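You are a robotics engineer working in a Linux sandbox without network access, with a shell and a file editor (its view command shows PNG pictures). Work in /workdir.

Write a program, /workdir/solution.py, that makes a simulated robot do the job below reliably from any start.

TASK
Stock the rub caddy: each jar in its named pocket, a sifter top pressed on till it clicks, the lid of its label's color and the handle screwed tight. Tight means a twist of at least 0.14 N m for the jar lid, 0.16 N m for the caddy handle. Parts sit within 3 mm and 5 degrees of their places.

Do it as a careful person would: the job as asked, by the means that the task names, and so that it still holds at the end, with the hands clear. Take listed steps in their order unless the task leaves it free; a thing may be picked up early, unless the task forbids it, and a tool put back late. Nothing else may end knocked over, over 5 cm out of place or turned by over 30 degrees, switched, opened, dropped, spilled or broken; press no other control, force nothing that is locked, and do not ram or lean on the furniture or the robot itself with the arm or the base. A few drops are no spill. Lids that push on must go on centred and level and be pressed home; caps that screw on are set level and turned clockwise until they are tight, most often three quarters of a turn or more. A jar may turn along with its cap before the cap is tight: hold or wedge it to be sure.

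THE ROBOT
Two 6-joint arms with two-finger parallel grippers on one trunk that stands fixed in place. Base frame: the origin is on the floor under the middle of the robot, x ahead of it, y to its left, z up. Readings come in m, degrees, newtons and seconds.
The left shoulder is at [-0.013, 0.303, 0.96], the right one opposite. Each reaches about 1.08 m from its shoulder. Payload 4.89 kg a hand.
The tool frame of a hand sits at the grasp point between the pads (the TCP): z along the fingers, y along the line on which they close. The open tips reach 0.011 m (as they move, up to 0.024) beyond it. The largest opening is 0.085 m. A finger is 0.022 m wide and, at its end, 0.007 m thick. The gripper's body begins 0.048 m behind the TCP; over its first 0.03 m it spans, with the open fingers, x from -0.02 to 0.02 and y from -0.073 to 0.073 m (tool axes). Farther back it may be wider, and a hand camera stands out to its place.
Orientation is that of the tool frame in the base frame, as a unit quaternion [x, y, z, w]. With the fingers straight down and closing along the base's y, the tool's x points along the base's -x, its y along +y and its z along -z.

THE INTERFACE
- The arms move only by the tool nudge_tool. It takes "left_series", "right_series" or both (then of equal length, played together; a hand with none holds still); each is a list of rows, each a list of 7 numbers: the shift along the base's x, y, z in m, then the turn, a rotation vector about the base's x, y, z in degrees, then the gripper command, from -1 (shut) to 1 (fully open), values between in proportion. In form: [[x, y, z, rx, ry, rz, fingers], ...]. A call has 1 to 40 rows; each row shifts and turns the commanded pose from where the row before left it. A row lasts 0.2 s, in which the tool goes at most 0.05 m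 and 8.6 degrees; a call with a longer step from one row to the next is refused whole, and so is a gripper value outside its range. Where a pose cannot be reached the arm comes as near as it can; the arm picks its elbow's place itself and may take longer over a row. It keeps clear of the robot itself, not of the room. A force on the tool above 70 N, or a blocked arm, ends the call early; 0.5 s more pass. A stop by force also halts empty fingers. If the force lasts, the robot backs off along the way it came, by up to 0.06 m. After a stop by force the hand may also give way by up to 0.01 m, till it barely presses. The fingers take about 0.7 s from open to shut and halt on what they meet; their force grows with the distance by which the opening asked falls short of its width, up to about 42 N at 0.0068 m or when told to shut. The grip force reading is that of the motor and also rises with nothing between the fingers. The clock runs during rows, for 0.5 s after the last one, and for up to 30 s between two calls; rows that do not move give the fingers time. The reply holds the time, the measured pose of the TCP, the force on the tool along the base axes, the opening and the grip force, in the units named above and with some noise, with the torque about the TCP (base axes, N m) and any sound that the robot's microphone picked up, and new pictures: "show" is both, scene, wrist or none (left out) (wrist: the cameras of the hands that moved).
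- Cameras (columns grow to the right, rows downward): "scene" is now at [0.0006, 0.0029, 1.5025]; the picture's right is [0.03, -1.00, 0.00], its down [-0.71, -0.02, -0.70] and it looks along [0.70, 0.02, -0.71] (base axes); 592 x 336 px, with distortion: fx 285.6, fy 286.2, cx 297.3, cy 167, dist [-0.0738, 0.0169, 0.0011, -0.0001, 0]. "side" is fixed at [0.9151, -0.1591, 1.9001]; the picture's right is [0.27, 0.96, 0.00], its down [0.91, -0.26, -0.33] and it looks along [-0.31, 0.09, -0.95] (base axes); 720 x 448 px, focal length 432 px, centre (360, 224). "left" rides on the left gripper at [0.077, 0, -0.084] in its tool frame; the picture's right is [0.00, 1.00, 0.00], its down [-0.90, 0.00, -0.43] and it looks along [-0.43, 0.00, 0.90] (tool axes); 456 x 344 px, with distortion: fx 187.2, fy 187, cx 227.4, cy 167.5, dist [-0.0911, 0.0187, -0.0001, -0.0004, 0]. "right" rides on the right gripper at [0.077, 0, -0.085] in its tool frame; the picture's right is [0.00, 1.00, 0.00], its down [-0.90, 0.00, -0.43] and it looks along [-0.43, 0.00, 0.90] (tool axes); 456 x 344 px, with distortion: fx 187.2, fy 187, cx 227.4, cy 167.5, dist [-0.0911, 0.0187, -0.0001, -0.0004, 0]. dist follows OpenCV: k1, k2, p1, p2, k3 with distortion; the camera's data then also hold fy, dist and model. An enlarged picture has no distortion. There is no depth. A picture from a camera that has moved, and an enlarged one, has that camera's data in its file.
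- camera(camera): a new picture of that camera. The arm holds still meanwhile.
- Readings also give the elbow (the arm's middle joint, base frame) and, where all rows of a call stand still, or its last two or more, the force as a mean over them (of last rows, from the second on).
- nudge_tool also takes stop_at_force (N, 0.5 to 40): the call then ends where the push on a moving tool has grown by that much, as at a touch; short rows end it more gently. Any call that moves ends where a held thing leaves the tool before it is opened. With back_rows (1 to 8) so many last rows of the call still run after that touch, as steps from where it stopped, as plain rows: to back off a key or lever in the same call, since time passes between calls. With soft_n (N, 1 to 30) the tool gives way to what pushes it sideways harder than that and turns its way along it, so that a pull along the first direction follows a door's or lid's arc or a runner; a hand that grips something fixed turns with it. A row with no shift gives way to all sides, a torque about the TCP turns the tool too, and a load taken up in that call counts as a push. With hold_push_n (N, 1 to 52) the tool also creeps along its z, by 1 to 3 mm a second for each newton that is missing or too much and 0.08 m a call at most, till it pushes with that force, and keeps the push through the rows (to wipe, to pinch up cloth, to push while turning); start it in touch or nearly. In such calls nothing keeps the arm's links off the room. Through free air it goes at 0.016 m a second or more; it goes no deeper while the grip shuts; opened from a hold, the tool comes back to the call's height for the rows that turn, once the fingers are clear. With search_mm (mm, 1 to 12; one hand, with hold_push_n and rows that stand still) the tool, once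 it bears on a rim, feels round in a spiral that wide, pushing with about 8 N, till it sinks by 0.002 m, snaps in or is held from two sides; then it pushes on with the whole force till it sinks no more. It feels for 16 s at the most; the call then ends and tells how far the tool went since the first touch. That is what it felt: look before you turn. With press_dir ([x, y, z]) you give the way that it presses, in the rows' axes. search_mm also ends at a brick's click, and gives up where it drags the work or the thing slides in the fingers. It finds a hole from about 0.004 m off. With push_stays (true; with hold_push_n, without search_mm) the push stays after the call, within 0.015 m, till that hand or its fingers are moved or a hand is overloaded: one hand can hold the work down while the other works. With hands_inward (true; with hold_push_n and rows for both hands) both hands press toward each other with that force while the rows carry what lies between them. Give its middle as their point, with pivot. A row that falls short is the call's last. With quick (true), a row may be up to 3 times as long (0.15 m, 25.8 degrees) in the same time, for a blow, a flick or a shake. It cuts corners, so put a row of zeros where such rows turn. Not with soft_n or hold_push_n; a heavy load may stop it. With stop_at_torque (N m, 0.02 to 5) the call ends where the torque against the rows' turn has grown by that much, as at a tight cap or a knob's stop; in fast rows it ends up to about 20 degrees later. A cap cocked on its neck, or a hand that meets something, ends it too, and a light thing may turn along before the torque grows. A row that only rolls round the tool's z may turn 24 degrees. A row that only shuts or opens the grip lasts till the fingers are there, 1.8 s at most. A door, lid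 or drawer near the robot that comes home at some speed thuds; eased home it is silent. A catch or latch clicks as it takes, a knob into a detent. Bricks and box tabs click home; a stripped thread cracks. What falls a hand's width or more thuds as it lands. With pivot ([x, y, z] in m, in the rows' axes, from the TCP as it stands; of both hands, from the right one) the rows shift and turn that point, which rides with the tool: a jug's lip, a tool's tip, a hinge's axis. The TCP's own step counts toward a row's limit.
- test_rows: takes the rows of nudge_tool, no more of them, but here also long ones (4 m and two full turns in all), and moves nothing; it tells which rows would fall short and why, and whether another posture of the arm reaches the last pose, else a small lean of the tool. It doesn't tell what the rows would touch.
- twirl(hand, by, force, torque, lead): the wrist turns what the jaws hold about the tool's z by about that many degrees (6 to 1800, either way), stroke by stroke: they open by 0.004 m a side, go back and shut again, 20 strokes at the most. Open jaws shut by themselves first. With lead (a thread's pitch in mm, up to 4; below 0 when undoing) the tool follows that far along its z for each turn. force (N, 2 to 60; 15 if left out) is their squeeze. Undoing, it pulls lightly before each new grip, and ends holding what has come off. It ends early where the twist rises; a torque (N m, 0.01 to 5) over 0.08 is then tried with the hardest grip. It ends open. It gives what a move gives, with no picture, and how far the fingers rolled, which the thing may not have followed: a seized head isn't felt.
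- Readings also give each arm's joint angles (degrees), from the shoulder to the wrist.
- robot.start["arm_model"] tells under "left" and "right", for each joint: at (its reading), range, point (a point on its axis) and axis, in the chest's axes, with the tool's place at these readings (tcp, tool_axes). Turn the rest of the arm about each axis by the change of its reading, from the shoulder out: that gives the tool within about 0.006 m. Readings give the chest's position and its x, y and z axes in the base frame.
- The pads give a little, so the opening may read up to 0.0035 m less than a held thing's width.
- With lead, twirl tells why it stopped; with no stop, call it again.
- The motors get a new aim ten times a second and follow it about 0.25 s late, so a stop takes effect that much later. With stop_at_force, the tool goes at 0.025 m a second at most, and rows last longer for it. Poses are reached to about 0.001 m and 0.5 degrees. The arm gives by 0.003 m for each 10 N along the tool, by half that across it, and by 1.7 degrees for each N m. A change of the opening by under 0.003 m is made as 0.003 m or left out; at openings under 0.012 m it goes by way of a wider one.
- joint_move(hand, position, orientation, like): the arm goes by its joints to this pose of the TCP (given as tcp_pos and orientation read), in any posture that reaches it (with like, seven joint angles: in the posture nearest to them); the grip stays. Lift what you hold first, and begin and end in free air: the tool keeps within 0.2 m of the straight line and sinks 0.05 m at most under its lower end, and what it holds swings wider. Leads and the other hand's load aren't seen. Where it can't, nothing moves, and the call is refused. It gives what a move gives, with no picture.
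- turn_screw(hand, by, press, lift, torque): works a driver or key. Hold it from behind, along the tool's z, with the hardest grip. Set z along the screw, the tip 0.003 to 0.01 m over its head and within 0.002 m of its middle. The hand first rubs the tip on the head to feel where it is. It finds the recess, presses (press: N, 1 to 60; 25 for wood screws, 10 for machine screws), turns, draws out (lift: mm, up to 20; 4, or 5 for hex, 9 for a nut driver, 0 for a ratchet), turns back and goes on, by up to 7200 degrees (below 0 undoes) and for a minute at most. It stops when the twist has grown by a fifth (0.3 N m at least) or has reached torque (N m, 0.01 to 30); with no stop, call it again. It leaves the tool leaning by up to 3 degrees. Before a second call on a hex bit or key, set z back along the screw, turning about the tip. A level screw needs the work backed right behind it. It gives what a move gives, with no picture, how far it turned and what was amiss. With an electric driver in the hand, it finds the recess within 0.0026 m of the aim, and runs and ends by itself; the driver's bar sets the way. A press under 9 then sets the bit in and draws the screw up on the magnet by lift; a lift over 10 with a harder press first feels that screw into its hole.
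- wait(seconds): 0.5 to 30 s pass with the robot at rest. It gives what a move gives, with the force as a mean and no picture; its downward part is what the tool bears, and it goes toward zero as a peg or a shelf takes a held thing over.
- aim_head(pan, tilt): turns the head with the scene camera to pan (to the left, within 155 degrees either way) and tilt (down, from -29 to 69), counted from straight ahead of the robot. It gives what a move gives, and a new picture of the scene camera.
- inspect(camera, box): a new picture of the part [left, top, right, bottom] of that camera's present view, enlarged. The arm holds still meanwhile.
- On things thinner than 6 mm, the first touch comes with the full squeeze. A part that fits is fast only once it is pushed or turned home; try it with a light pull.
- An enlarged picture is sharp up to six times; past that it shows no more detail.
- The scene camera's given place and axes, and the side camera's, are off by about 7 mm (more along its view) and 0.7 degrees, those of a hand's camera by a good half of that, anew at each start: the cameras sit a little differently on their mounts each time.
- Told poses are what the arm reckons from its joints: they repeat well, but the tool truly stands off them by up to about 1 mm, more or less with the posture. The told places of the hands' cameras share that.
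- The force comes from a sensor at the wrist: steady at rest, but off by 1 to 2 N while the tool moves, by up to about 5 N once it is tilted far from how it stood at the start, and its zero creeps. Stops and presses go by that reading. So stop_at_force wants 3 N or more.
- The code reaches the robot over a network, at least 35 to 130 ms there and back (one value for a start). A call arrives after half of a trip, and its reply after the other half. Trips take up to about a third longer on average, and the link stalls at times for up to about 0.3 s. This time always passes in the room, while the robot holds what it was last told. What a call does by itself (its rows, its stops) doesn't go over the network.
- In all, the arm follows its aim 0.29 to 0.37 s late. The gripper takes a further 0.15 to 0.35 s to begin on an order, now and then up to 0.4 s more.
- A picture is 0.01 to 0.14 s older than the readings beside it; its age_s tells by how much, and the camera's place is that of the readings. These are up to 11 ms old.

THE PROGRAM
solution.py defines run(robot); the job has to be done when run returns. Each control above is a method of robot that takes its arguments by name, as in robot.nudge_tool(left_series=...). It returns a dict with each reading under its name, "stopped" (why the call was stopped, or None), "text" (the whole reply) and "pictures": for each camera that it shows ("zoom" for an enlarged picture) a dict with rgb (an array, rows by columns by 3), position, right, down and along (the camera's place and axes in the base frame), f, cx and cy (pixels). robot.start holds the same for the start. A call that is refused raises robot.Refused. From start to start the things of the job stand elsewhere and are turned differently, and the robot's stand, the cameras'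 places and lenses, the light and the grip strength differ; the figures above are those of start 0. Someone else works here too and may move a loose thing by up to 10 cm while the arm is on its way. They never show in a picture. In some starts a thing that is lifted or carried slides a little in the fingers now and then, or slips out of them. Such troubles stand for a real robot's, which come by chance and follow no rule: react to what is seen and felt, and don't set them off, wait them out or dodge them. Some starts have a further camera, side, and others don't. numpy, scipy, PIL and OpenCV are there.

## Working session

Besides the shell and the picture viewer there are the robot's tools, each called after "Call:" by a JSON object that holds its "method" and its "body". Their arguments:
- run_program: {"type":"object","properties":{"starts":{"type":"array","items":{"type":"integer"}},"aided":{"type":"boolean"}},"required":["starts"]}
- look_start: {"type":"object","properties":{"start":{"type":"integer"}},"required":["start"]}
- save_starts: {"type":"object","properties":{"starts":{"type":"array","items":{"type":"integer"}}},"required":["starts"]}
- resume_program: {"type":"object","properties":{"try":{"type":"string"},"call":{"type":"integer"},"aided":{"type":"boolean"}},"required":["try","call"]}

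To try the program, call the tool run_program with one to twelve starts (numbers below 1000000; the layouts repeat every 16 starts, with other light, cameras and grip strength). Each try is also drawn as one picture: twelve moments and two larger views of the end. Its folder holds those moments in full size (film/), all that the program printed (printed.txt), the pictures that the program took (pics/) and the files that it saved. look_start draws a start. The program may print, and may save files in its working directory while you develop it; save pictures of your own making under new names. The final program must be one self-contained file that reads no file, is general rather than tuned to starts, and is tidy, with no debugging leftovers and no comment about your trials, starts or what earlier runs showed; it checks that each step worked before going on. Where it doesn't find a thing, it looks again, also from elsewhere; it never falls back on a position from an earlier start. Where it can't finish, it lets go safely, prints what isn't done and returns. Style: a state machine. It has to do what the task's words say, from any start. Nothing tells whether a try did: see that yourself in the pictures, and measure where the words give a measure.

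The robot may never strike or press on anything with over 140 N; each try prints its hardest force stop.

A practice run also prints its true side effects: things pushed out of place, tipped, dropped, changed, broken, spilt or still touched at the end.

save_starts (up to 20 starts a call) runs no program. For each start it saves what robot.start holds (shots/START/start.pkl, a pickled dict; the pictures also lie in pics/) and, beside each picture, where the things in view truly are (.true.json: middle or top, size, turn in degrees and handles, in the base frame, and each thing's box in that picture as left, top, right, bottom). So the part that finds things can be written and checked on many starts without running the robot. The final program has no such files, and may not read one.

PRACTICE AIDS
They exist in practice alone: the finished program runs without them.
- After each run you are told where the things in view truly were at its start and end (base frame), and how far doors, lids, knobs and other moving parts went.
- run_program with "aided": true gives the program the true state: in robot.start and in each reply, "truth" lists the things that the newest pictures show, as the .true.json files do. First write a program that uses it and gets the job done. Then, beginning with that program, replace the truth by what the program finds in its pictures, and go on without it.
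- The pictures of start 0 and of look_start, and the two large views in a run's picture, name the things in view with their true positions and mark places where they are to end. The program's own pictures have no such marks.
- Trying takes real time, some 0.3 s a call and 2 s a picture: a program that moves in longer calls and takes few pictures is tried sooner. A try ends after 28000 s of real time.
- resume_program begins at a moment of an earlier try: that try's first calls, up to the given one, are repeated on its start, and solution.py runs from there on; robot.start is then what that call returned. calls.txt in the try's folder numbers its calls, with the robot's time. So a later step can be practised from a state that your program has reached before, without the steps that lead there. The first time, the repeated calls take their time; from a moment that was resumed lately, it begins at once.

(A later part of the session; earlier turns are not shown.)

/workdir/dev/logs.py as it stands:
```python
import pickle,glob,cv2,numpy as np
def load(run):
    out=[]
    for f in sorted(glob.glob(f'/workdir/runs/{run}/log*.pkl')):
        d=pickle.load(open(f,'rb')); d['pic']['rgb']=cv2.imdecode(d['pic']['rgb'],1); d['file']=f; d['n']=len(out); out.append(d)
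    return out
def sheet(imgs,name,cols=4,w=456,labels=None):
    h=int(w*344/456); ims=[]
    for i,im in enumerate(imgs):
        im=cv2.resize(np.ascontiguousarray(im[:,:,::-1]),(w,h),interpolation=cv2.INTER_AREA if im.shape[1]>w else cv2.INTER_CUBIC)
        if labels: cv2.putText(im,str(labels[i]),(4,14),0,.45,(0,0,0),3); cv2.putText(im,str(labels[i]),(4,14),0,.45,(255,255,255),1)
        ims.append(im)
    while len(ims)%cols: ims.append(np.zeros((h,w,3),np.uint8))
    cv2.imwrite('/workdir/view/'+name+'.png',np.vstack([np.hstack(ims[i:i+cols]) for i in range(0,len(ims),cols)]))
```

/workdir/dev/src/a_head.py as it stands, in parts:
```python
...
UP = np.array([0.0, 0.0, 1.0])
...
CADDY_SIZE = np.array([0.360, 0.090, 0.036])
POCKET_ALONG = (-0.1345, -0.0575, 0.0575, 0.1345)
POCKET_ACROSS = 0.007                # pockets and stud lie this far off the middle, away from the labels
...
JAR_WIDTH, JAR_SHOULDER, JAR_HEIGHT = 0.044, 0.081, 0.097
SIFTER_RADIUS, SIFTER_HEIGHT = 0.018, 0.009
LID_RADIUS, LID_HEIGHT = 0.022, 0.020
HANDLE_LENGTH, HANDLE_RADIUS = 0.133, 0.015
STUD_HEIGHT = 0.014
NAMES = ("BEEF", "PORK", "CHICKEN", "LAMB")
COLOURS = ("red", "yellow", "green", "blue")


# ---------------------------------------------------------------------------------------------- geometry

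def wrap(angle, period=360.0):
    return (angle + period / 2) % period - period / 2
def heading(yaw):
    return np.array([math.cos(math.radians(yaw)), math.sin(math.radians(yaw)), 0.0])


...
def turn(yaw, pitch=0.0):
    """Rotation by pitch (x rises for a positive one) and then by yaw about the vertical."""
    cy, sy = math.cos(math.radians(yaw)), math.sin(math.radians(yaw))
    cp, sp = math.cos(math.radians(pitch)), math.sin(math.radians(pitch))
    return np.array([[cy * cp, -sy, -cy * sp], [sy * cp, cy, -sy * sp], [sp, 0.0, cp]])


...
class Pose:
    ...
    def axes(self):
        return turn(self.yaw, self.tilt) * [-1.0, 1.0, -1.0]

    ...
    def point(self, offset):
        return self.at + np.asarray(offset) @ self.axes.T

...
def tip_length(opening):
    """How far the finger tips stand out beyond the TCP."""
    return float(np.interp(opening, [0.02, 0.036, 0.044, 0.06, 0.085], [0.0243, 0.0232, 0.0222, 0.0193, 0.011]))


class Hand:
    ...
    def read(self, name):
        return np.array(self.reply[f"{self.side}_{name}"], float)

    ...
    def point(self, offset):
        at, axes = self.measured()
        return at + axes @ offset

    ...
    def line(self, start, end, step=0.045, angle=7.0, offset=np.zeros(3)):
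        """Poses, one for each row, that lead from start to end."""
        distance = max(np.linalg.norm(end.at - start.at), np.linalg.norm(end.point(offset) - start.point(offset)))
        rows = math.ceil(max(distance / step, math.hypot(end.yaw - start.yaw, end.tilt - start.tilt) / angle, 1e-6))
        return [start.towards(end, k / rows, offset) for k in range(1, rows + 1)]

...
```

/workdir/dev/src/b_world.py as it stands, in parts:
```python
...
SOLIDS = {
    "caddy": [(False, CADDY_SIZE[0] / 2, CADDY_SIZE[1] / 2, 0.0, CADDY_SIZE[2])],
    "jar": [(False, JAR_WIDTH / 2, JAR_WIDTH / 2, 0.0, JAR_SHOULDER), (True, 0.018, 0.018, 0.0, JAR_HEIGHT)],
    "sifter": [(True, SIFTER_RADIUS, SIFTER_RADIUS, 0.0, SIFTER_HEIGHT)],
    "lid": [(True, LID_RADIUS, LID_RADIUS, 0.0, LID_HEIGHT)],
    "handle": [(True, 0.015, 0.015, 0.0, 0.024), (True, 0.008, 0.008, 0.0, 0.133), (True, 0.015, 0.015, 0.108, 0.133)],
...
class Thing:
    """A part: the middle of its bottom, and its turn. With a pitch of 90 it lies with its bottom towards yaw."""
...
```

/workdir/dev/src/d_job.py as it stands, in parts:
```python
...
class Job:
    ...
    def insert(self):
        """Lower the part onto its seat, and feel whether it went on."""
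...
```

View /workdir/view/a.png

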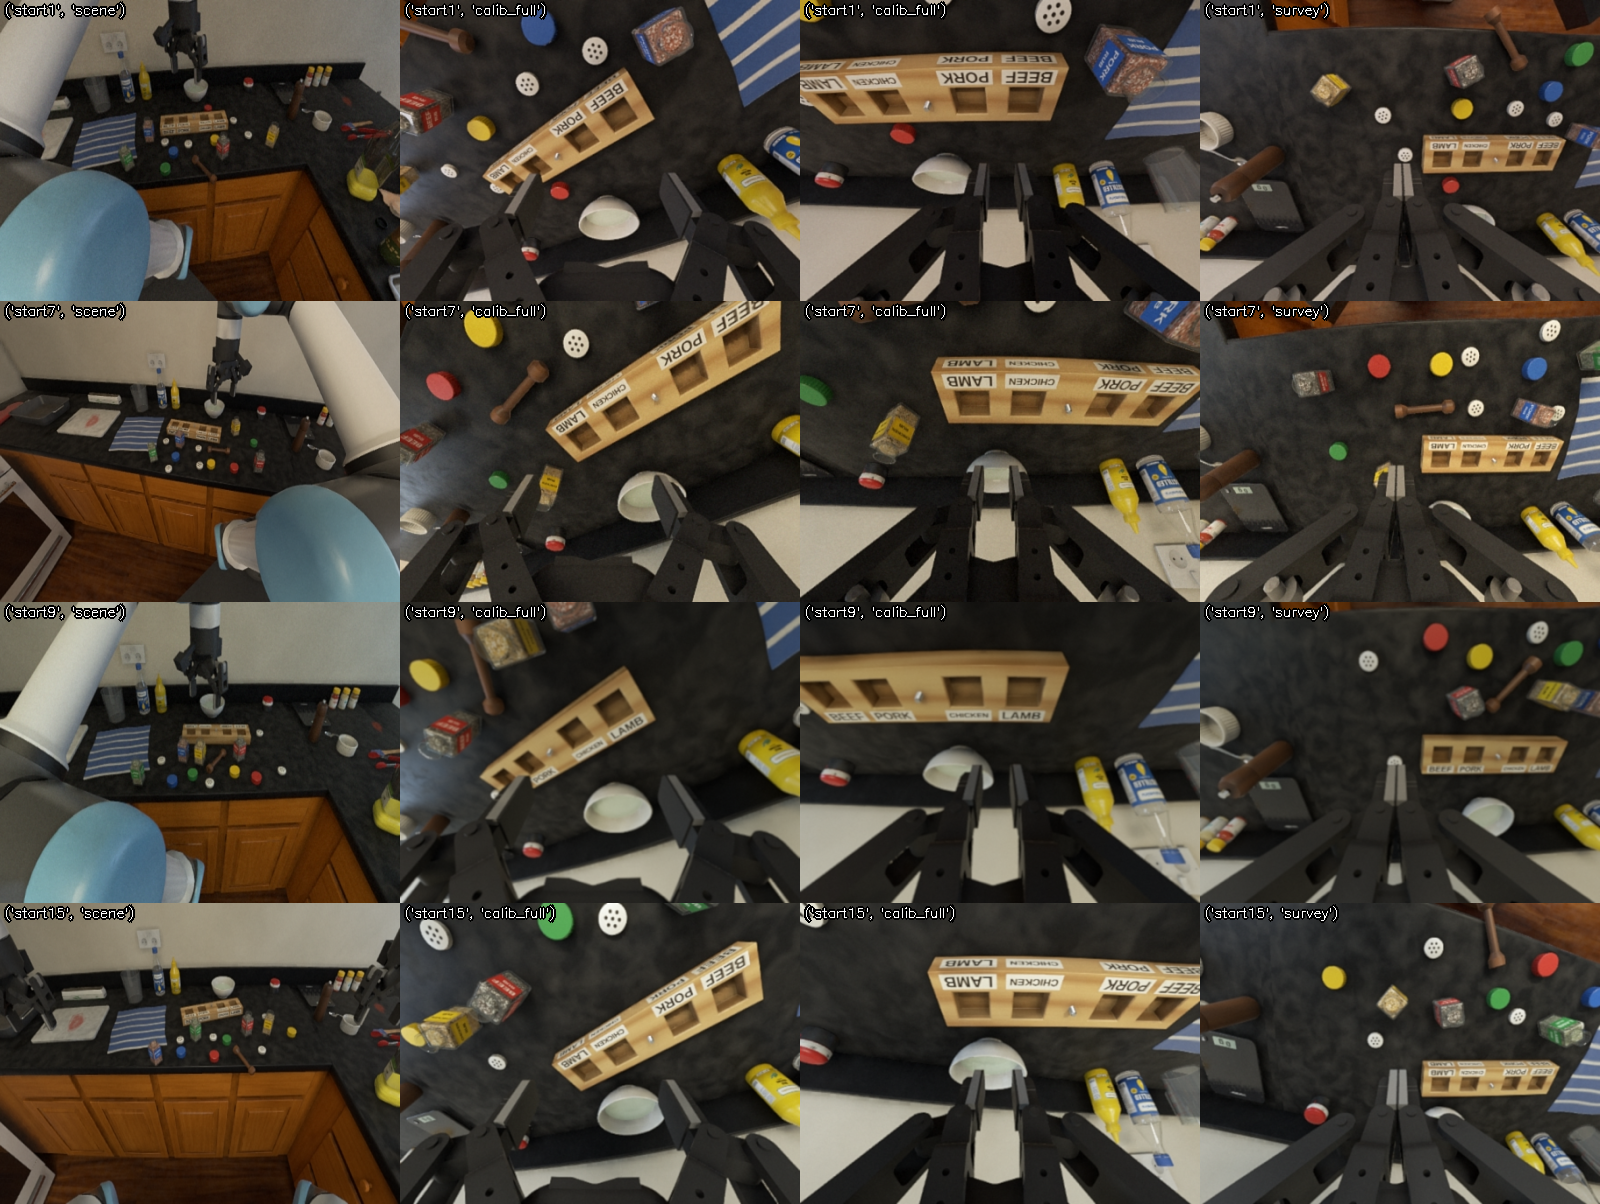

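```bash
cd /workdir; cat > dev/t_conv.py <<'E'
import sys; sys.path.insert(0,'/workdir/dev')
from logs import *
def proj(p,P):
    d=np.asarray(P)-p['position']; z=d@p['along']; x=d@p['right']/z; y=d@p['down']/z
    if 'dist' in p:
        k1,k2,p1,p2,_=p['dist']; r=x*x+y*y; k=1+k1*r+k2*r*r; x,y=x*k+2*p1*x*y+p2*(r+2*x*x),y*k+p1*(r+2*y*y)+2*p2*x*y
    return np.stack([p['f']*x+p['cx'],p.get('fy',p['f'])*y+p['cy']],-1)
for run in ('020_start1','020_start7','017_start6'):
    L=load(run); out=[]
    for a,b in zip(L,L[1:]):
        if a['tag'] in('seat_full',) and len(out)<6:
            p,z=a['pic'],b['pic']; h,w=z['rgb'].shape[:2]
            u,v=np.meshgrid(np.arange(w),np.arange(h))
            P=z['position']+z['along']+((u-z['cx'])/z['f'])[...,None]*z['right']+((v-z['cy'])/z['f'])[...,None]*z['down']
            m=proj(p,P).astype(np.float32); im=cv2.remap(p['rgb'],m[...,0],m[...,1],cv2.INTER_CUBIC)
            g=lambda i:cv2.GaussianBlur(i.astype(np.float32).mean(2),(0,0),2)
            W=np.eye(2,3,dtype=np.float32); _,W=cv2.findTransformECC(g(z['rgb']),g(im),W,cv2.MOTION_TRANSLATION)
            out.append((round(z['f']/p['f'],2),)+tuple((W[:,2]).round(2)))
    print(run,[tuple(map(float,np.round(o,2))) for o in out], p['f'],p['cx'],p['cy'],p['dist'])
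# colours
import colorsys
for run in sorted(r.split('/')[-1] for r in glob.glob('/workdir/runs/0[12][70]_*') if glob.glob(r+'/log000.pkl')):
    L=load(run); S={}
    for d in L:
        if d['tag'] not in('part','grip'): continue
        im=d['pic']['rgb']; h,w=im.shape[:2]; hsv=cv2.cvtColor(im.astype(np.float32)/255,cv2.COLOR_RGB2HSV)
        if d['kind']=='lid':
            t=min((t for t in d['full_truth'] if t['name']=='jar lid'),key=lambda t:np.linalg.norm(np.array(t['centre'])-d['pic']['position']-d['pic']['along']*.1) if d['tag']=='grip' else np.linalg.norm(np.array(t['centre'])-d['at']))
            c=proj(d['pic'],t['centre']).astype(int); S.setdefault(d['colour']+d['tag'][0],np.median(hsv[max(0,c[1]-25):c[1]+25,c[0]-25:c[0]+25].reshape(-1,3),0))
        if d['kind']=='sifter':
            c=np.array([w//2,h//2]); S.setdefault('white'+d['tag'][0],np.median(hsv[max(0,c[1]-25):c[1]+25,c[0]-25:c[0]+25].reshape(-1,3),0))
    print(run[4:].ljust(8),' '.join('%s %3.0f/%2.0f/%2.0f'%(k[:2]+k[-1],v[0],v[1]*100,v[2]*100) for k,v in sorted(S.items())))
E
python dev/t_conv.py
```

```text
020_start1 [(2.14, -0.63, -0.66), (2.22, -0.65, -0.64), (2.22, -0.62, -0.69), (2.15, -0.61, -0.75), (2.15, -0.56, -0.65), (2.14, -0.69, -0.66)] 187.2 227.4 167.5 [-0.0911  0.0187 -0.0001 -0.0004  0.    ]
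020_start7 [(2.14, -0.78, -0.68), (2.14, -0.79, -0.57), (2.15, -0.55, -0.62), (2.37, -0.58, -0.84), (3.77, -1.31, -1.53), (3.74, -1.51, -1.39)] 187.2 227.4 167.5 [-0.0911  0.0187 -0.0001 -0.0004  0.    ]
017_start6 [(1.84, -0.48, -0.38), (2.14, -0.6, -0.59), (1.66, -0.37, 0.09), (1.65, -0.33, -0.18), (3.3, -1.06, -1.15), (3.0, -1.43, -0.85)] 187.2 227.4 167.5 [-0.0911  0.0187 -0.0001 -0.0004  0.    ]
start0   blg 221/67/40 blp 218/60/49 grg 109/49/34 grp 113/54/46 reg   6/77/49 rep   6/80/58 whg  41/14/72 whp  40/16/68 yeg  44/79/52 yep  47/85/65
start12  blg 222/49/35 blp 218/61/57 grg 120/53/35 grp 113/53/45 reg   7/69/44 rep   6/74/72 whg  36/17/63 whp  36/12/79 yeg  42/78/50 yep  46/84/68
start6   blg 220/53/35 blp nan/nan/nan grg  88/47/28 grp 104/55/46 reg 354/24/41 rep   6/79/59 whg  38/18/59 whp  38/19/79 yeg  38/78/58 yep  40/87/66
start8   blg 221/47/35 blp 217/60/54 grg 105/48/35 grp 114/48/45 reg   8/71/47 rep   8/70/56 whg  38/23/58 whp  33/23/15 yeg  43/79/57 yep  49/83/82
start1   blg 223/48/40 blp 220/59/55 grg 111/53/35 grp 112/53/45 reg   7/70/47 rep   5/73/67 whg  33/23/59 whp  32/14/79 yeg  42/79/61 yep  48/81/80
start12  blg 222/49/33 blp 218/61/57 grg 121/53/34 grp 113/52/51 reg   7/70/44 rep   6/75/66 whg  36/17/61 whp  36/12/77 yeg  42/77/54 yep  46/84/71
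start15  blg 218/70/53 blp 218/65/58 grg 122/56/37 grp 119/50/47 reg   7/68/45 rep   6/76/66 whg  60/ 5/73 whp  60/ 5/78 yeg  48/85/66 yep  49/79/64
start2   blg 220/53/33 blp 217/61/49 grg 115/47/30 grp 120/51/44 reg   7/68/41 rep   6/75/62 whg  53/ 7/54 whp  55/ 5/70 yeg  46/77/51 yep  48/84/65
start7   blg 219/44/46 blp 215/59/70 grg 104/49/39 grp 112/49/49 reg   8/71/58 rep   7/73/75 whg  40/21/73 whp  41/13/88 yeg  43/79/56 yep  50/74/88
start9   blg 219/52/35 blp 218/62/51 reg   7/69/38 rep   6/75/56 whg  46/19/48 whp  51/11/68 yeg  45/79/50 yep  49/84/75
numpy/_core/fromnumeric.py:3860: RuntimeWarning: Mean of empty slice.
  return _methods._mean(a, axis=axis, dtype=dtype,
numpy/_core/_methods.py:136: RuntimeWarning: invalid value encountered in divide
  ret = um.true_divide(
```

```bash
cd /workdir; cat > dev/src/c_see.py <<'E'


# ---------------------------------------------------------------------------------------------- seeing

# Colours as soft bounds (none, full, full, none) on hue, saturation and value.
ANY = (-2.0, -1.0, 400.0, 401.0)
PALETTE = {
    "red": ((-25, -12, 12, 19), (0.42, 0.56, 2, 3), (0.12, 0.20, 2, 3)),
    "yellow": ((32, 39, 58, 68), (0.58, 0.70, 2, 3), (0.18, 0.28, 2, 3)),
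    "green": ((75, 92, 150, 170), (0.24, 0.36, 2, 3), (0.12, 0.20, 2, 3)),
    "blue": ((195, 207, 235, 250), (0.28, 0.42, 2, 3), (0.14, 0.22, 2, 3)),
    "wood": ((19, 26, 42, 50), (0.28, 0.38, 0.68, 0.80), (0.20, 0.32, 2, 3)),
    "brown": ((8, 14, 28, 33), (0.28, 0.42, 0.78, 0.90), (0.07, 0.13, 0.66, 0.82)),
    "white": (ANY, (-2, -1, 0.24, 0.36), (0.32, 0.44, 2, 3)),
    "dark": (ANY, ANY, (-2, -1, 0.28, 0.42)),
}


def likeness(rgb, colour):
    """How much each pixel has that colour, from 0 to 1."""
    hue, saturation, value = cv2.split(cv2.cvtColor(rgb, cv2.COLOR_RGB2HSV))
    channels = (np.where(hue > 300, hue - 360, hue), saturation, value)
    return np.prod([np.interp(channel, bounds, (0, 1, 1, 0)) for channel, bounds in zip(channels, PALETTE[colour])],
                   axis=0).astype(np.float32)


class View:
    """A picture without distortion, and the camera that took it. mount corrects the camera's told place."""

    def __init__(self, picture, mount=np.zeros(6)):
        rgb = np.asarray(picture["rgb"], np.float32)[..., :3] / 255
        self.told = np.array(picture["position"], float), np.column_stack([picture[key] for key in ("right", "down", "along")])
        self.f, self.centre = picture["f"], np.array([picture["cx"], picture["cy"]]) - 0.5
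        self.blind = np.zeros(rgb.shape[:2], np.uint8)
        if picture.get("dist") is not None:
            told = np.array([[self.f, 0, self.centre[0]], [0, picture.get("fy", self.f), self.centre[1]], [0, 0, 1]])
            size = np.round(1.5 * np.array(rgb.shape[1::-1])).astype(int)
            self.f, self.centre = 1.33 * self.f, 1.5 * self.centre
            plain = np.array([[self.f, 0, self.centre[0]], [0, self.f, self.centre[1]], [0, 0, 1]])
            columns, rows = cv2.initUndistortRectifyMap(told, np.array(picture["dist"], float), None, plain, tuple(size), cv2.CV_32FC1)
            self.blind = cv2.remap(self.blind, columns, rows, cv2.INTER_NEAREST, borderValue=1)
            rgb = np.clip(cv2.remap(rgb, columns, rows, cv2.INTER_CUBIC), 0, 1)
        self.rgb = cv2.GaussianBlur(rgb, (0, 0), 0.6)
        self.blind[[0, -1], :] = self.blind[:, [0, -1]] = 1
        self.maps = {}
        self.remount(mount)

    def remount(self, mount):
        self.mount = mount
        self.position = self.told[0] + self.told[1] @ mount[:3]
        self.axes = self.told[1] @ cv2.Rodrigues(np.array(mount[3:]))[0]

    def map(self, colour):
        if colour not in self.maps:
            self.maps[colour] = likeness(self.rgb, colour)
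        return self.maps[colour]

    def depth(self, points):
        return (points - self.position) @ self.axes[:, 2]

    def project(self, points):
        local = (points - self.position) @ self.axes
        return self.centre + self.f * local[..., :2] / np.maximum(local[..., 2:], 0.01)

    def drop(self, pixels, height):
        """The points at that height which these pixels show."""
        flat = (np.asarray(pixels, float) - self.centre) / self.f
        rays = flat @ self.axes[:, :2].T + self.axes[:, 2]
        return self.position + rays * ((height - self.position[2]) / np.minimum(rays[..., 2:], -0.05))

    def sample(self, image, pixels, beyond=0):
        grid = np.clip(pixels, -9999, 9999).astype(np.float32).reshape(-1, 1, 2) if pixels.ndim < 3 else pixels.astype(np.float32)
        values = cv2.remap(image, grid, None, cv2.INTER_LINEAR, borderValue=beyond)
        return values.reshape(pixels.shape[:-1] + image.shape[2:])

    def paint(self, hulls, mask=None, grow=0.0):
        """A mask of the convex hulls of these sets of points."""
        mask = np.zeros_like(self.blind) if mask is None else mask
        for points in hulls:
            if self.depth(points).max() > 0.02:
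                corners = cv2.convexHull(np.round(16 * self.project(points)).astype(np.int32))
                cv2.fillConvexPoly(mask, corners, 1, shift=4)
                if grow:
                    margin = round(2 * grow * self.f / max(0.05, self.depth(points).mean()))
                    cv2.polylines(mask, [corners], True, 1, max(1, margin), shift=4)
        return mask


@dataclass
class Patch:
    """A convex piece of a thing that shows in one colour. A flat one is seen only from the side that it faces."""
    colour: str
    points: np.ndarray
    facing: tuple = None


def ring(radius, height, x=0.0, y=0.0, count=32):
    angles = np.arange(count) * 2 * np.pi / count
    return np.column_stack([x + radius * np.cos(angles), y + radius * np.sin(angles), np.full(count, height)])


def block(xs, ys, zs):
    return np.array(list(itertools.product(xs, ys, zs)), float)


def turned_piece(colour, *profile):
    return Patch(colour, np.vstack([ring(radius, height) for radius, height in profile]))


def caddy_patches():
    (half_length, half_width, _), top = CADDY_SIZE / 2, CADDY_SIZE[2]
    patches = [Patch("wood", block((-half_length, half_length), (-half_width, half_width), (0.0, top)))]
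    for along in POCKET_ALONG:
        span = (along - NAME_HALF_LENGTH, along + NAME_HALF_LENGTH)
        patches.append(Patch("white", block(span, NAME_ACROSS, (top,)), (0, 0, 1)))
    return patches


def jar_patches(colour):
    label = block((JAR_WIDTH / 2,), (-LABEL_HALF_WIDTH, LABEL_HALF_WIDTH), LABEL_SPAN)
    return [Patch(colour, label @ turn(yaw).T, tuple(heading(yaw))) for yaw in (0, 90, 180, 270)]


def sifter_patches():
    holes = [np.zeros(3)] + [HOLE_RING * heading(angle) for angle in range(0, 360, 60)]
    return ([turned_piece("white", (SIFTER_RADIUS, 0.0), (SIFTER_RADIUS, SIFTER_HEIGHT))]
            + [Patch("dark", ring(HOLE_RADIUS, SIFTER_HEIGHT, x, y, 12), (0, 0, 1)) for x, y, _ in holes])


def patches_of(thing):
    if thing.kind == "handle":
        return [turned_piece("brown", *piece) for piece in HANDLE_PIECES]
    if thing.kind == "lid":
        return [turned_piece(thing.colour, (LID_RADIUS, 0.0), (LID_RADIUS, LID_HEIGHT))]
    return jar_patches(thing.colour) if thing.kind == "jar" else sifter_patches() if thing.kind == "sifter" else caddy_patches()


def shown(view, thing):
    """The patches of the thing that are turned to the camera."""
    def faces(patch):
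        sight = view.position - thing.point(patch.points.mean(axis=0))
        return patch.facing is None or thing.axes @ patch.facing @ sight > 0.22 * np.linalg.norm(sight)
    return [patch for patch in patches_of(thing) if faces(patch) and view.depth(thing.point(patch.points)).min() > 0.02]


class Outline:
    """Points on the edges of a thing's patches, where one view shows them."""

    def __init__(self, view, thing):
        self.view = view
        patches = shown(view, thing)
        projected = [view.project(thing.point(patch.points)).astype(np.float32) for patch in patches]
        orders = [cv2.convexHull(pixels, returnPoints=False)[:, 0] for pixels in projected]
        points, normals, colours = [np.zeros((0, 3))], [np.zeros((0, 2))], []
        for patch, pixels, order in zip(patches, projected, orders):
            order = np.r_[order, order[0]]
            sides = np.diff(pixels[order], axis=0)
            way = np.r_[0, np.cumsum(np.linalg.norm(sides, axis=1))]
            count = int(np.clip(way[-1] / 4, 8, 160 if thing.kind == "caddy" else 80))
            stops = (np.arange(count) + 0.5) * way[-1] / count
            on_edge = np.column_stack([np.interp(stops, way, patch.points[order, axis]) for axis in range(3)])
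            outward = sides[np.searchsorted(way, stops) - 1] @ [[0, -1], [1, 0]]
            keep = np.ones(count, bool)
            for other, other_pixels, other_order in zip(patches, projected, orders):
                if other is not patch and other.colour == patch.colour and other.facing is None:
                    keep &= [cv2.pointPolygonTest(other_pixels[other_order], tuple(pixel), True) < -1.5
                             for pixel in view.project(thing.point(on_edge))]
            points.append(on_edge[keep])
            normals.append((outward / np.linalg.norm(outward, axis=1, keepdims=True))[keep])
            colours += [patch.colour] * int(keep.sum())
        self.points, self.normals, self.colours = np.vstack(points), np.vstack(normals), np.array(colours)
        self.pixels = view.project(thing.point(self.points))
        self.scale = view.f / max(0.03, float(view.depth(thing.middle)))       # pixels to the metre
        self.band = float(np.clip(0.0012 * self.scale, 1.5, 4.0))

    def likeness(self, pixels):
        """How much the pixels (a row for each edge point) have the colour of their edge's patch."""
        values = np.zeros(pixels.shape[:-1], np.float32)
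        for colour in set(self.colours):
            values[self.colours == colour] = self.view.sample(self.view.map(colour), pixels[self.colours == colour])
        return values

    def best_shift(self, reach):
        """The shift in the picture that suits the outline best, and how well it does."""
        step = max(1.0, self.band * 0.7, reach * self.scale / 14)
        count = math.ceil(reach * self.scale / step)
        shifts = step * block(range(-count, count + 1), range(-count, count + 1), (0,))[:, :2]
        at, out = self.pixels[:, None] + shifts, 1.2 * max(self.band, step) * self.normals[:, None]
        merit = ((self.likeness(at - out) - self.likeness(at + out)) * (self.view.sample(self.view.blind, at, 1) == 0)).sum(axis=0)
        merit *= 1 - 0.1 * (np.linalg.norm(shifts, axis=1) / (count * step + 1)) ** 2
        return shifts[np.argmax(merit)], float(merit.max())

    def find_edges(self, reach):
        """Look across the outline for the true edges: sets where they are and how much each counts."""
        view, side = self.view, round(2 * self.band)
        count = round(2 * max(1.5, reach * self.scale))
        offsets = 0.5 * np.arange(-count - 2 * side, count + 2 * side + 1)
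        across = self.pixels[:, None] + offsets[:, None] * self.normals[:, None]
        like = cv2.blur(self.likeness(across), (2 * (side // 2) + 1, 1))
        slope = np.linalg.norm(np.gradient(view.sample(view.rgb, across), axis=1), axis=2)
        middle = np.arange(2 * side, len(offsets) - 2 * side)
        contrast = like[:, middle - side - 1] * (1.0 - 0.8 * like[:, middle + side + 1])
        merit = np.sqrt(slope[:, middle]) * contrast * (1 - 0.3 * (offsets[middle] / offsets[middle[-1]]) ** 2)
        best = merit.argmax(axis=1)[:, None]
        peak = middle[best] + np.arange(-3, 4)
        steep = np.take_along_axis(slope, peak, axis=1)
        share = np.maximum(steep - 0.5 * steep.max(axis=1, keepdims=True), 1e-9)
        self.edges = self.pixels + ((share * offsets[peak]).sum(axis=1) / share.sum(axis=1))[:, None] * self.normals
        self.seen = view.sample(view.blind, across[:, [middle[0] - side, len(offsets) // 2, middle[-1] + side]], 1).max(axis=1) == 0
        self.weights = self.seen * np.take_along_axis(contrast, best, axis=1)[:, 0] * np.clip(steep.max(axis=1) / 0.02, 0, 1)

    def misses(self, thing):
        """How far the thing's edges lie off those that were found, in pixels."""
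        return ((self.view.project(thing.point(self.points)) - self.edges) * self.normals).sum(axis=1)


def fit(views, guess, leeway, reach=0.008, turns=(0.0,), pivot=None, mount_leeway=None):
    """Move the guess till its edges lie on those of the views.

    leeway is how far it may well be off: sideways, up, in yaw and in pitch. With mount_leeway (place, angle) the
    camera's mount is fitted too. The result's score is the share of its visible edges that are borne out.
    """
    pivot = np.array([0.0, 0.0, guess.length / 2]) if pivot is None else pivot
    spread = np.r_[leeway[0], leeway, np.repeat(mount_leeway, 3) if mount_leeway else []]
    free = np.flatnonzero(spread)
    mount = views[0].mount

    def state(values):
        change = np.zeros(len(spread))
        change[free] = values * spread[free]
        thing = replace(guess, yaw=guess.yaw + change[3], pitch=guess.pitch + change[4])
        thing.at = guess.point(pivot) + change[:3] - thing.axes @ pivot
        for view in views if mount_leeway else ():
            view.remount(mount + change[5:])
        return thing

    def solve(values, outlines, tolerance):
        def errors(trial):
            thing = state(trial)
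            misses = [(outline.misses(thing) / max(0.6, tolerance * outline.scale), outline.weights) for outline in outlines]
            return np.concatenate([np.sign(miss) * np.sqrt(weights * np.log1p(miss ** 2) * 0.5) for miss, weights in misses] + [0.5 * trial])
        return least_squares(errors, values, method="lm", max_nfev=12 * len(free), xtol=1e-4, ftol=1e-4).x

    def outlines_at(values):
        outlines = [Outline(view, state(values)) for view in views]
        return [outline for outline in outlines if len(outline.points)]

    best = (-1.0, None, [])
    for yaw in turns:
        values = np.where(free == 3, yaw / max(spread[3], 1e-9), 0.0)
        outlines, merit = outlines_at(values), 0.0
        for outline in outlines:
            shift, gain = outline.best_shift(reach)
            outline.edges, outline.weights = outline.pixels + shift, np.full(len(outline.points), max(gain, 0.0) / len(outline.points))
            merit += gain
        best = max(best, (merit, values, outlines), key=lambda entry: entry[0])
    _, values, outlines = best
    if not outlines:
        return replace(guess, score=0.0)
    values = solve(values, outlines, 0.004)
    for span in (0.004, 0.0025, 0.0015, 0.001):
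        outlines = outlines_at(values)
        for outline in outlines:
            outline.find_edges(span)
        values = solve(values, outlines, span / 4)
    thing = state(values)
    borne_out = sum(((abs(outline.misses(thing)) < max(1.0, 0.0006 * outline.scale)) & (outline.weights > 0.3)).sum() for outline in outlines)
    thing.score = float(borne_out / max(30, sum(outline.seen.sum() for outline in outlines)))
    fit.last = outlines
    return thing
E
python - <<'E'
p='/workdir/dev/src/a_head.py'
s=open(p).read()
s=s.replace('''STUD_HEIGHT = 0.014
''','''STUD_HEIGHT = 0.014
NAME_HALF_LENGTH, NAME_ACROSS = 0.0325, (-0.041, -0.021)       # the name tags on top of the caddy
LABEL_HALF_WIDTH, LABEL_SPAN = 0.019, (0.036, 0.069)           # the label on each face of a jar
HOLE_RING, HOLE_RADIUS = 0.0105, 0.0023                        # the sifter's holes
HANDLE_PIECES = (((0.015, 0.0), (0.015, 0.016), (0.008, 0.028)),
                 ((0.008, 0.028), (0.0072, 0.106)),
                 ((0.0072, 0.106), (0.015, 0.113), (0.015, 0.126), (0.008, 0.133)))
''')
open(p,'w').write(s)
E
cat > dev/lib.py <<'E'
import sys,os,time; sys.path.insert(0,'/workdir/dev')
from logs import *
src=''.join(open('/workdir/dev/src/'+f).read() for f in ('a_head.py','b_world.py','c_see.py','c_eyes.py') if os.path.exists('/workdir/dev/src/'+f))
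open('/workdir/dev/_sol.py','w').write(src)
from _sol import *
import _sol as S
np.set_printoptions(suppress=True,linewidth=200,precision=2)
RUNS=['017_start0','017_start6','017_start8','020_start1','020_start2','020_start7','020_start9','020_start12','020_start15']
JC={'beef':'red','pork':'blue','chicken':'yellow','lamb':'green'}
def tthings(T):
    out=[]
    for t in T:
        n=t['name']
        if 'centre' not in t: continue
        c=np.array(t['centre'],float); b=np.array([c[0],c[1],t.get('foot_top_z',[0])[0]]); x=None
        if n=='rub caddy': x=Thing('caddy',b,t['yaw'])
        elif 'rub jar' in n: x=Thing('jar',c-.0485*UP,t['yaw'],colour=JC[n.split()[0]])
        elif n=='jar lid': x=Thing('lid',c-.01*UP)
        elif n=='sifter top': x=Thing('sifter',c-.0045*UP)
        elif n=='caddy handle': x=Thing('handle',c+.0665*heading(t['yaw']),t['yaw'],90.) if t['tilt']>45 else Thing('handle',c-.0665*UP)
        if x: x.tilt=t.get('tilt'); x.centre=c; out.append(x)
    return out
def draw(view,things,up=1,edges=None):
    im=cv2.resize((view.rgb*255).astype(np.uint8),None,fx=up,fy=up,interpolation=cv2.INTER_CUBIC)
    b=cv2.resize(view.blind,None,fx=up,fy=up,interpolation=cv2.INTER_NEAREST)>0; im[b]=(im[b]*.6+np.array([60,0,60])).astype(np.uint8)
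    for t in things:
        o=Outline(view,t)
        if len(o.points)==0: continue
        o.find_edges(.001); ok=(abs(o.misses(t))<max(1,.0006*o.scale))&(o.weights>.3)
        for p,k in zip(o.pixels,ok): cv2.circle(im,tuple(np.round(((p+.5)*up-.5)*16).astype(int).clip(-1e6,1e6).astype(int).tolist()),14,(0,255,255) if k else (255,0,255),-1,cv2.LINE_AA,4)
    return im
E
cat > dev/t1.py <<'E'
from lib import *
ims=[]
for run,n in (('020_start15',5),('020_start9',5),('020_start7',5)):
    d=pickle.load(open(f'/workdir/runs/{run}/log{n:03d}.pkl','rb')); d['pic']['rgb']=cv2.imdecode(d['pic']['rgb'],1)
    v=View(d['pic']); c=[t for t in tthings(d['reply']['truth']) if t.kind=='caddy'][0]
    t0=time.time(); f=fit([v],c,(.005,.005,2,0),.01,mount_leeway=(.001,.007)); print(f,c,time.time()-t0,v.mount*1e3)
    u,w=np.meshgrid(np.arange(-200,200,.3),np.arange(60,-75,-.3))
    P=f.point(np.stack([u/1e3,w/1e3,np.full_like(u,.036)],-1)); im=(v.sample(v.rgb,v.project(P))*255).astype(np.uint8)
    for k in range(-200,200,10): cv2.line(im,(int((k+200)/.3),0),(int((k+200)/.3),8 if k%50 else 20),(255,255,0),1)
    for k in range(-70,60,10): cv2.line(im,(0,int((60-k)/.3)),(8 if k else 25,int((60-k)/.3)),(255,255,0),1)
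    for p in caddy_patches():
        q=p.points[:,:2]*1e3; cv2.rectangle(im,(int((q[:,0].min()+200)/.3),int((60-q[:,1].min())/.3)),(int((q[:,0].max()+200)/.3),int((60-q[:,1].max())/.3)),(0,255,255),1)
    ims.append(im)
cv2.imwrite('/workdir/view/a.png',np.vstack(ims)[...,::-1])
E
cd dev; python t1.py
```

```text
Thing(kind='caddy', at=array([ 0.93, -0.05,  0.91]), yaw=np.float64(-75.94974072139891), pitch=np.float64(0.0), colour='', score=0.9385474860335196) Thing(kind='caddy', at=array([ 0.93, -0.05,  0.91]), yaw=-76.0, pitch=0.0, colour='', score=0.0) 0.24094343185424805 [ 0.06  0.02  0.37  9.35 -1.18  0.24]
Thing(kind='caddy', at=array([0.66, 0.61, 0.91]), yaw=np.float64(133.33897259926516), pitch=np.float64(0.0), colour='', score=0.5764331210191083) Thing(kind='caddy', at=array([0.67, 0.62, 0.91]), yaw=133.0, pitch=0.0, colour='', score=0.0) 0.23690080642700195 [ 0.06  0.22  0.49 13.59  3.61  0.27]
Thing(kind='caddy', at=array([ 0.7 , -0.51,  0.91]), yaw=np.float64(-138.29703932818134), pitch=np.float64(0.0), colour='', score=0.9203296703296703) Thing(kind='caddy', at=array([ 0.7 , -0.51,  0.91]), yaw=-138.0, pitch=0.0, colour='', score=0.0) 0.18074989318847656 [ 0.07  0.09 -0.07  3.18 -0.1  -1.46]
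```

View /workdir/view/a.png

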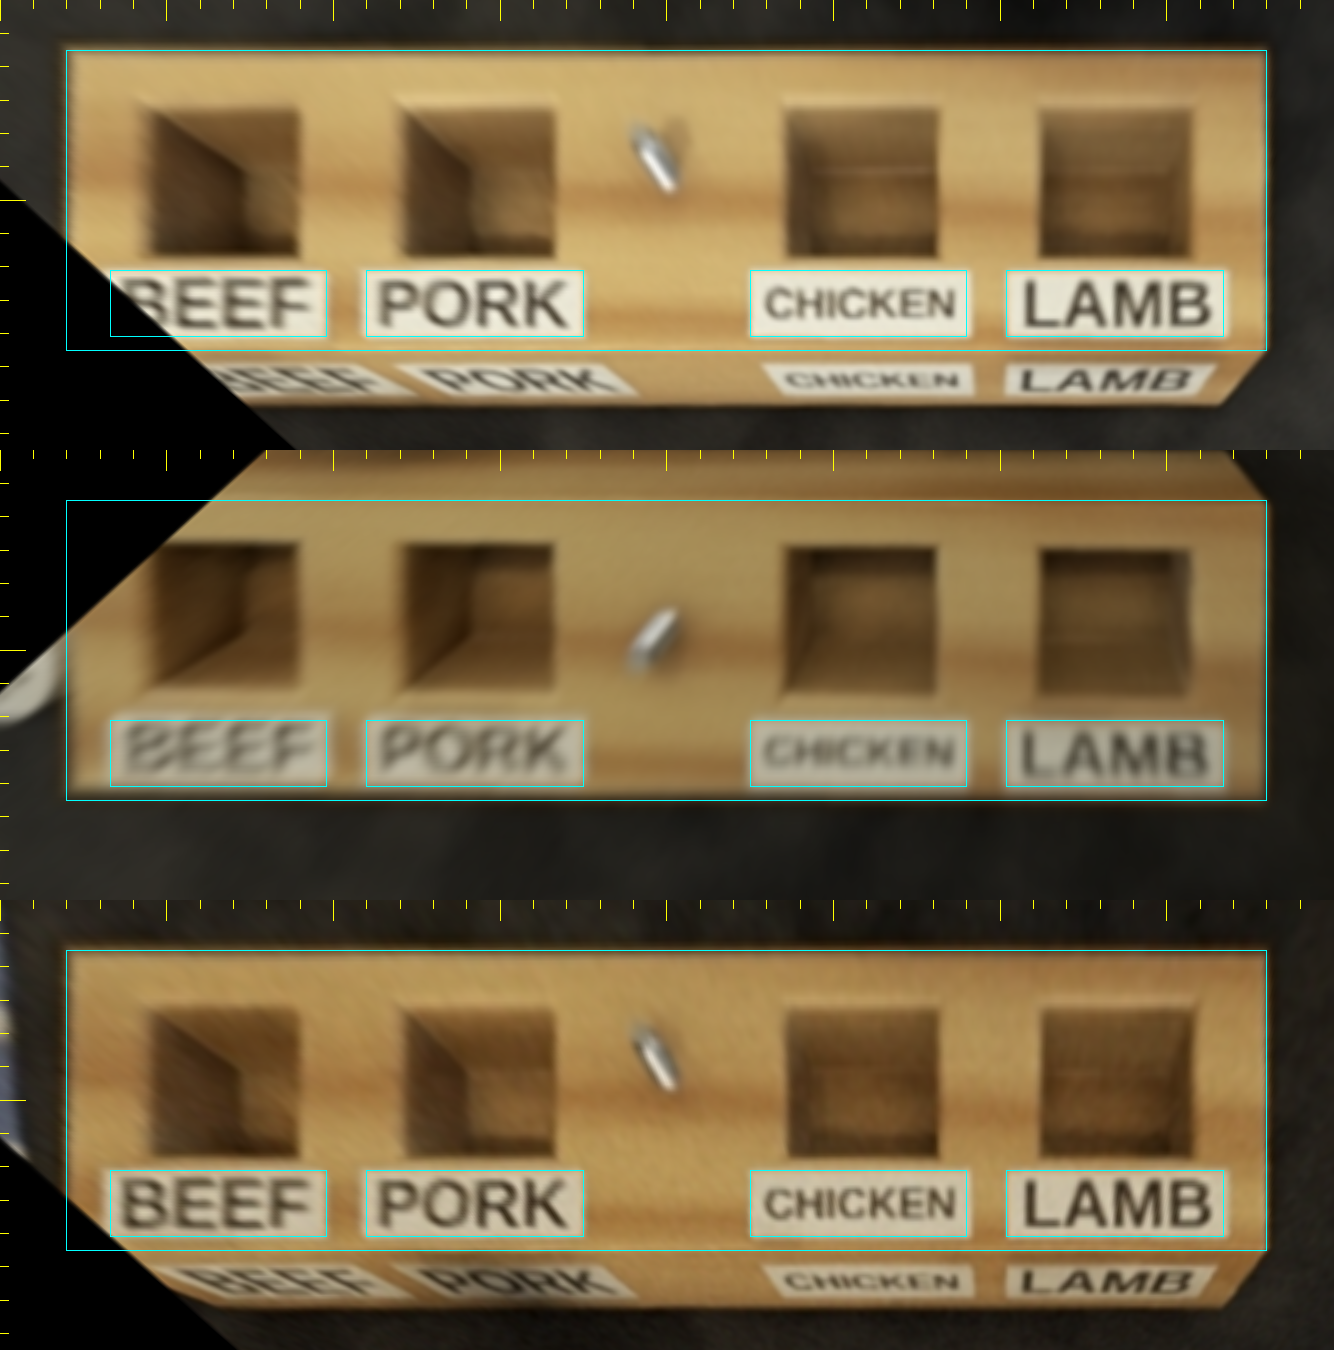

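```bash
cd /workdir; python - <<'E'
p='/workdir/dev/src/c_see.py'
s=open(p).read()
a=s.index('    def solve(values, outlines, tolerance):'); b=s.index('    def outlines_at(values):')
s=s[:a]+'''    def solve(values, outlines, tolerance):
        def misses(trial):
            thing = state(trial)
            return np.concatenate([outline.misses(thing) / max(0.6, tolerance * outline.scale) for outline in outlines])
        now = misses(values)
        slopes = np.column_stack([(misses(values + 0.01 * unit) - now) / 0.01 for unit in np.eye(len(values))])
        # Neighbouring edge points err alike, so a view counts for no more than a few dozen of them.
        weights = np.concatenate([outline.weights * min(1.0, 40 / (outline.weights.sum() + 1)) for outline in outlines])
        step = np.zeros(len(values))
        for _ in range(8):
            weighed = slopes.T * weights / (1 + (now + slopes @ step) ** 2)
            step = np.linalg.solve(weighed @ slopes + np.eye(len(values)), -weighed @ now - values)
        return values + step

'''+s[b:]
s=s.replace('''    values = solve(values, outlines, 0.004)
    for span in (0.004, 0.0025, 0.0015, 0.001):
        outlines = outlines_at(values)
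        for outline in outlines:
            outline.find_edges(span)
        values = solve(values, outlines, span / 4)
''','''    values = solve(values, outlines, 0.002)
    for span in np.geomspace(min(0.007, 0.06 * guess.radius + 0.003), 0.001, 5):
        outlines = outlines_at(values)
        if not outlines:
            return replace(guess, score=0.0)
        for outline in outlines:
            outline.find_edges(span)
        values = solve(values, outlines, span / 3)
''')
s=s.replace('''    "dark": (''','''    "grey": (ANY, (-2, -1, 0.26, 0.42), ANY),
    "dark": (''')
s=s.replace('''    patches = [Patch("wood", block((-half_length, half_length), (-half_width, half_width), (0.0, top)))]
''','''    patches = [Patch("wood", block((-half_length, half_length), (-half_width, half_width), (0.0, top))),
               Patch("grey", np.vstack([ring(STUD_RADIUS, height, 0.0, POCKET_ACROSS, 16) for height in (top, top + STUD_HEIGHT)]))]
''')
s+='''

def hand_hulls(opening):
    """The fingers, their links and the palm as sets of points in the tool frame."""
    tip, half = tip_length(opening), opening / 2
    hulls = [block((-0.036, 0.036), (-0.05, 0.05), (-0.075, -0.058))]
    for side in (-1, 1):
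        hulls.append(block((-0.011, 0.011), (side * half, side * (half + 0.008)), (tip - 0.038, tip)))
        hulls.append(np.vstack([block((-0.014, 0.014), (side * half, side * (half + 0.022)), (tip - 0.036,)),
                                block((-0.008, 0.008), (side * (half + 0.012),), (tip - 0.018,)),
                                block((-0.020, 0.020), (side * 0.006, side * 0.074), (-0.062,))]))
    return hulls


def hulls_of(thing):
    """Convex sets of points that cover the thing."""
    return [thing.point(np.vstack([ring(half_x, bottom, count=16), ring(half_x, top, count=16)]) if is_round
                        else block((-half_x, half_x), (-half_y, half_y), (bottom, top)))
            for is_round, half_x, half_y, bottom, top in SOLIDS[thing.kind]]
'''
open(p,'w').write(s)
p='/workdir/dev/src/a_head.py'
s=open(p).read()
s=s.replace("STUD_HEIGHT = 0.014\n","STUD_RADIUS, STUD_HEIGHT = 0.004, 0.014\n")
open(p,'w').write(s)
E
cat >> dev/lib.py <<'E'
_st={}
def start_of(run):
    n=int(run.split('start')[1])
    if n not in _st: _st[n]=pickle.load(open(f'/workdir/shots/{n}/start.pkl','rb'))
    return _st[n]
def tool_of(run,side,pic):
    s=start_of(run); p=s['pictures'][side]; A=Rotation.from_quat(s[side+'_orientation']).as_matrix(); C=np.column_stack([p[k] for k in('right','down','along')])
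    Rm=A.T@C; tm=A.T@(np.array(p['position'])-np.array(s[side+'_tcp_pos']))
    C=np.column_stack([pic[k] for k in('right','down','along')]); A=C@Rm.T
    return pic['position']-A@tm,A
def mkview(run,d,mount,opening,hide=()):
    v=View(d['pic'],mount); at,A=tool_of(run,d['side'],d['pic']); v.tool=at,A
    v.paint([at+h@A.T for h in hand_hulls(opening)],v.blind,.001)
    for t in hide: v.paint(hulls_of(t),v.blind,.002)
    return v
def one(run,n):
    d=pickle.load(open(f'/workdir/runs/{run}/log{n:03d}.pkl','rb')); d['pic']['rgb']=cv2.imdecode(d['pic']['rgb'],1); d['n']=n; return d
E
cat > dev/t2.py <<'E'
from lib import *
ims=[]; M={}
for run in RUNS:
    L=load(run)
    for side in ('left','right'):
        D=[d for d in L if d['tag']=='calib_full' and d['side']==side]
        if not D: continue
        c=[t for t in tthings(D[0]['reply']['truth']) if t.kind=='caddy'][0]
        V=[mkview(run,d,np.zeros(6),d['opening']) for d in D]
        t0=time.time(); f=fit(V,c,(.01,0,2,0),.014,mount_leeway=(.004,.007)); M[run,side]=V[0].mount
        r=[np.sqrt(np.average(np.minimum(o.misses(f)**2,4),weights=o.weights)) for o in fit.last]
        print(run[4:].ljust(8),side[0],(f.at-c.at)[:2]*1e3,'%.2f'%(f.yaw-c.yaw),'sc %.2f'%f.score,'t',V[0].mount[:3]*1e3,'r',np.degrees(V[0].mount[3:]),np.array(r),'%.1fs'%(time.time()-t0))
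        if len(ims)<6 and run in('020_start9','020_start1'): ims+=[draw(v,[f]) for v in V]
pickle.dump(M,open('mounts.pkl','wb'))
sheet(ims,'a',3,w=540)
E
cd dev; python t2.py
```

```text
start0   l [-0.4  -0.56] 0.14 sc 0.87 t [-1.87 -1.55 -5.01] r [ 0.34 -0.08 -0.21] [0.73 0.61 0.58] 0.6s
start0   r [-0.02  0.1 ] 0.39 sc 0.93 t [-4.15 -3.    1.28] r [ 0.3   0.25 -0.01] [0.47 0.52 0.51] 0.5s
start6   l [0.16 1.04] -0.24 sc 0.85 t [-1.34 -2.42  0.62] r [0.16 0.36 0.09] [0.77 0.7  0.52] 0.4s
start6   r [0.2  0.94] -0.35 sc 0.90 t [-0.96  0.49  1.71] r [-0.1  -0.13 -0.14] [0.5  0.45 0.53] 0.4s
start8   l [-0.4  -1.16] -0.09 sc 0.92 t [-1.15  0.08 -0.37] r [ 0.09 -0.14  0.37] [0.57 0.46 0.47] 0.5s
start1   l [-0.97 -1.2 ] 0.15 sc 0.90 t [-2.43  0.7   3.3 ] r [-0.06  0.3   0.38] [0.58 0.45 0.52] 0.4s
start2   l [-0.21 -0.97] 0.05 sc 0.89 t [-0.15 -2.74  1.52] r [0.12 0.14 0.27] [0.59 0.47 0.52] 0.4s
start2   r [-0.61 -0.19] 0.18 sc 0.87 t [-2.44 -0.34  7.14] r [ 0.3  -0.11  0.22] [0.44 0.51 0.52] 0.5s
start7   r [-0.45  1.77] -0.17 sc 0.92 t [ 2.42  1.24 -2.7 ] r [ 0.1   0.12 -0.15] [0.44 0.5  0.53] 0.5s
start9   l [-0.75 -0.72] -0.46 sc 0.74 t [ 2.15  0.97 12.46] r [-0.45 -0.01  0.21] [0.72 0.91 0.88] 0.5s
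start12  l [-0.17 -0.7 ] -0.13 sc 0.76 t [-0.01 -1.65 -1.12] r [-0.12 -0.25 -0.29] [0.77 0.86 0.84] 0.5s
start12  r [-0.57 -0.89] -0.02 sc 0.74 t [-5.1  -2.74  2.66] r [-0.03  0.45 -0.26] [0.86 0.77 0.87] 0.5s
start15  l [-0.84 -1.27] -0.36 sc 0.89 t [ 3.15 -2.57 -1.18] r [-0.2   0.03  0.04] [0.61 0.55 0.48] 0.5s
start15  r [ 0.32 -1.24] -0.44 sc 0.86 t [ 2.13 -1.97  8.43] r [-0.06 -0.61  0.24] [0.71 0.77 0.55] 0.5s
```

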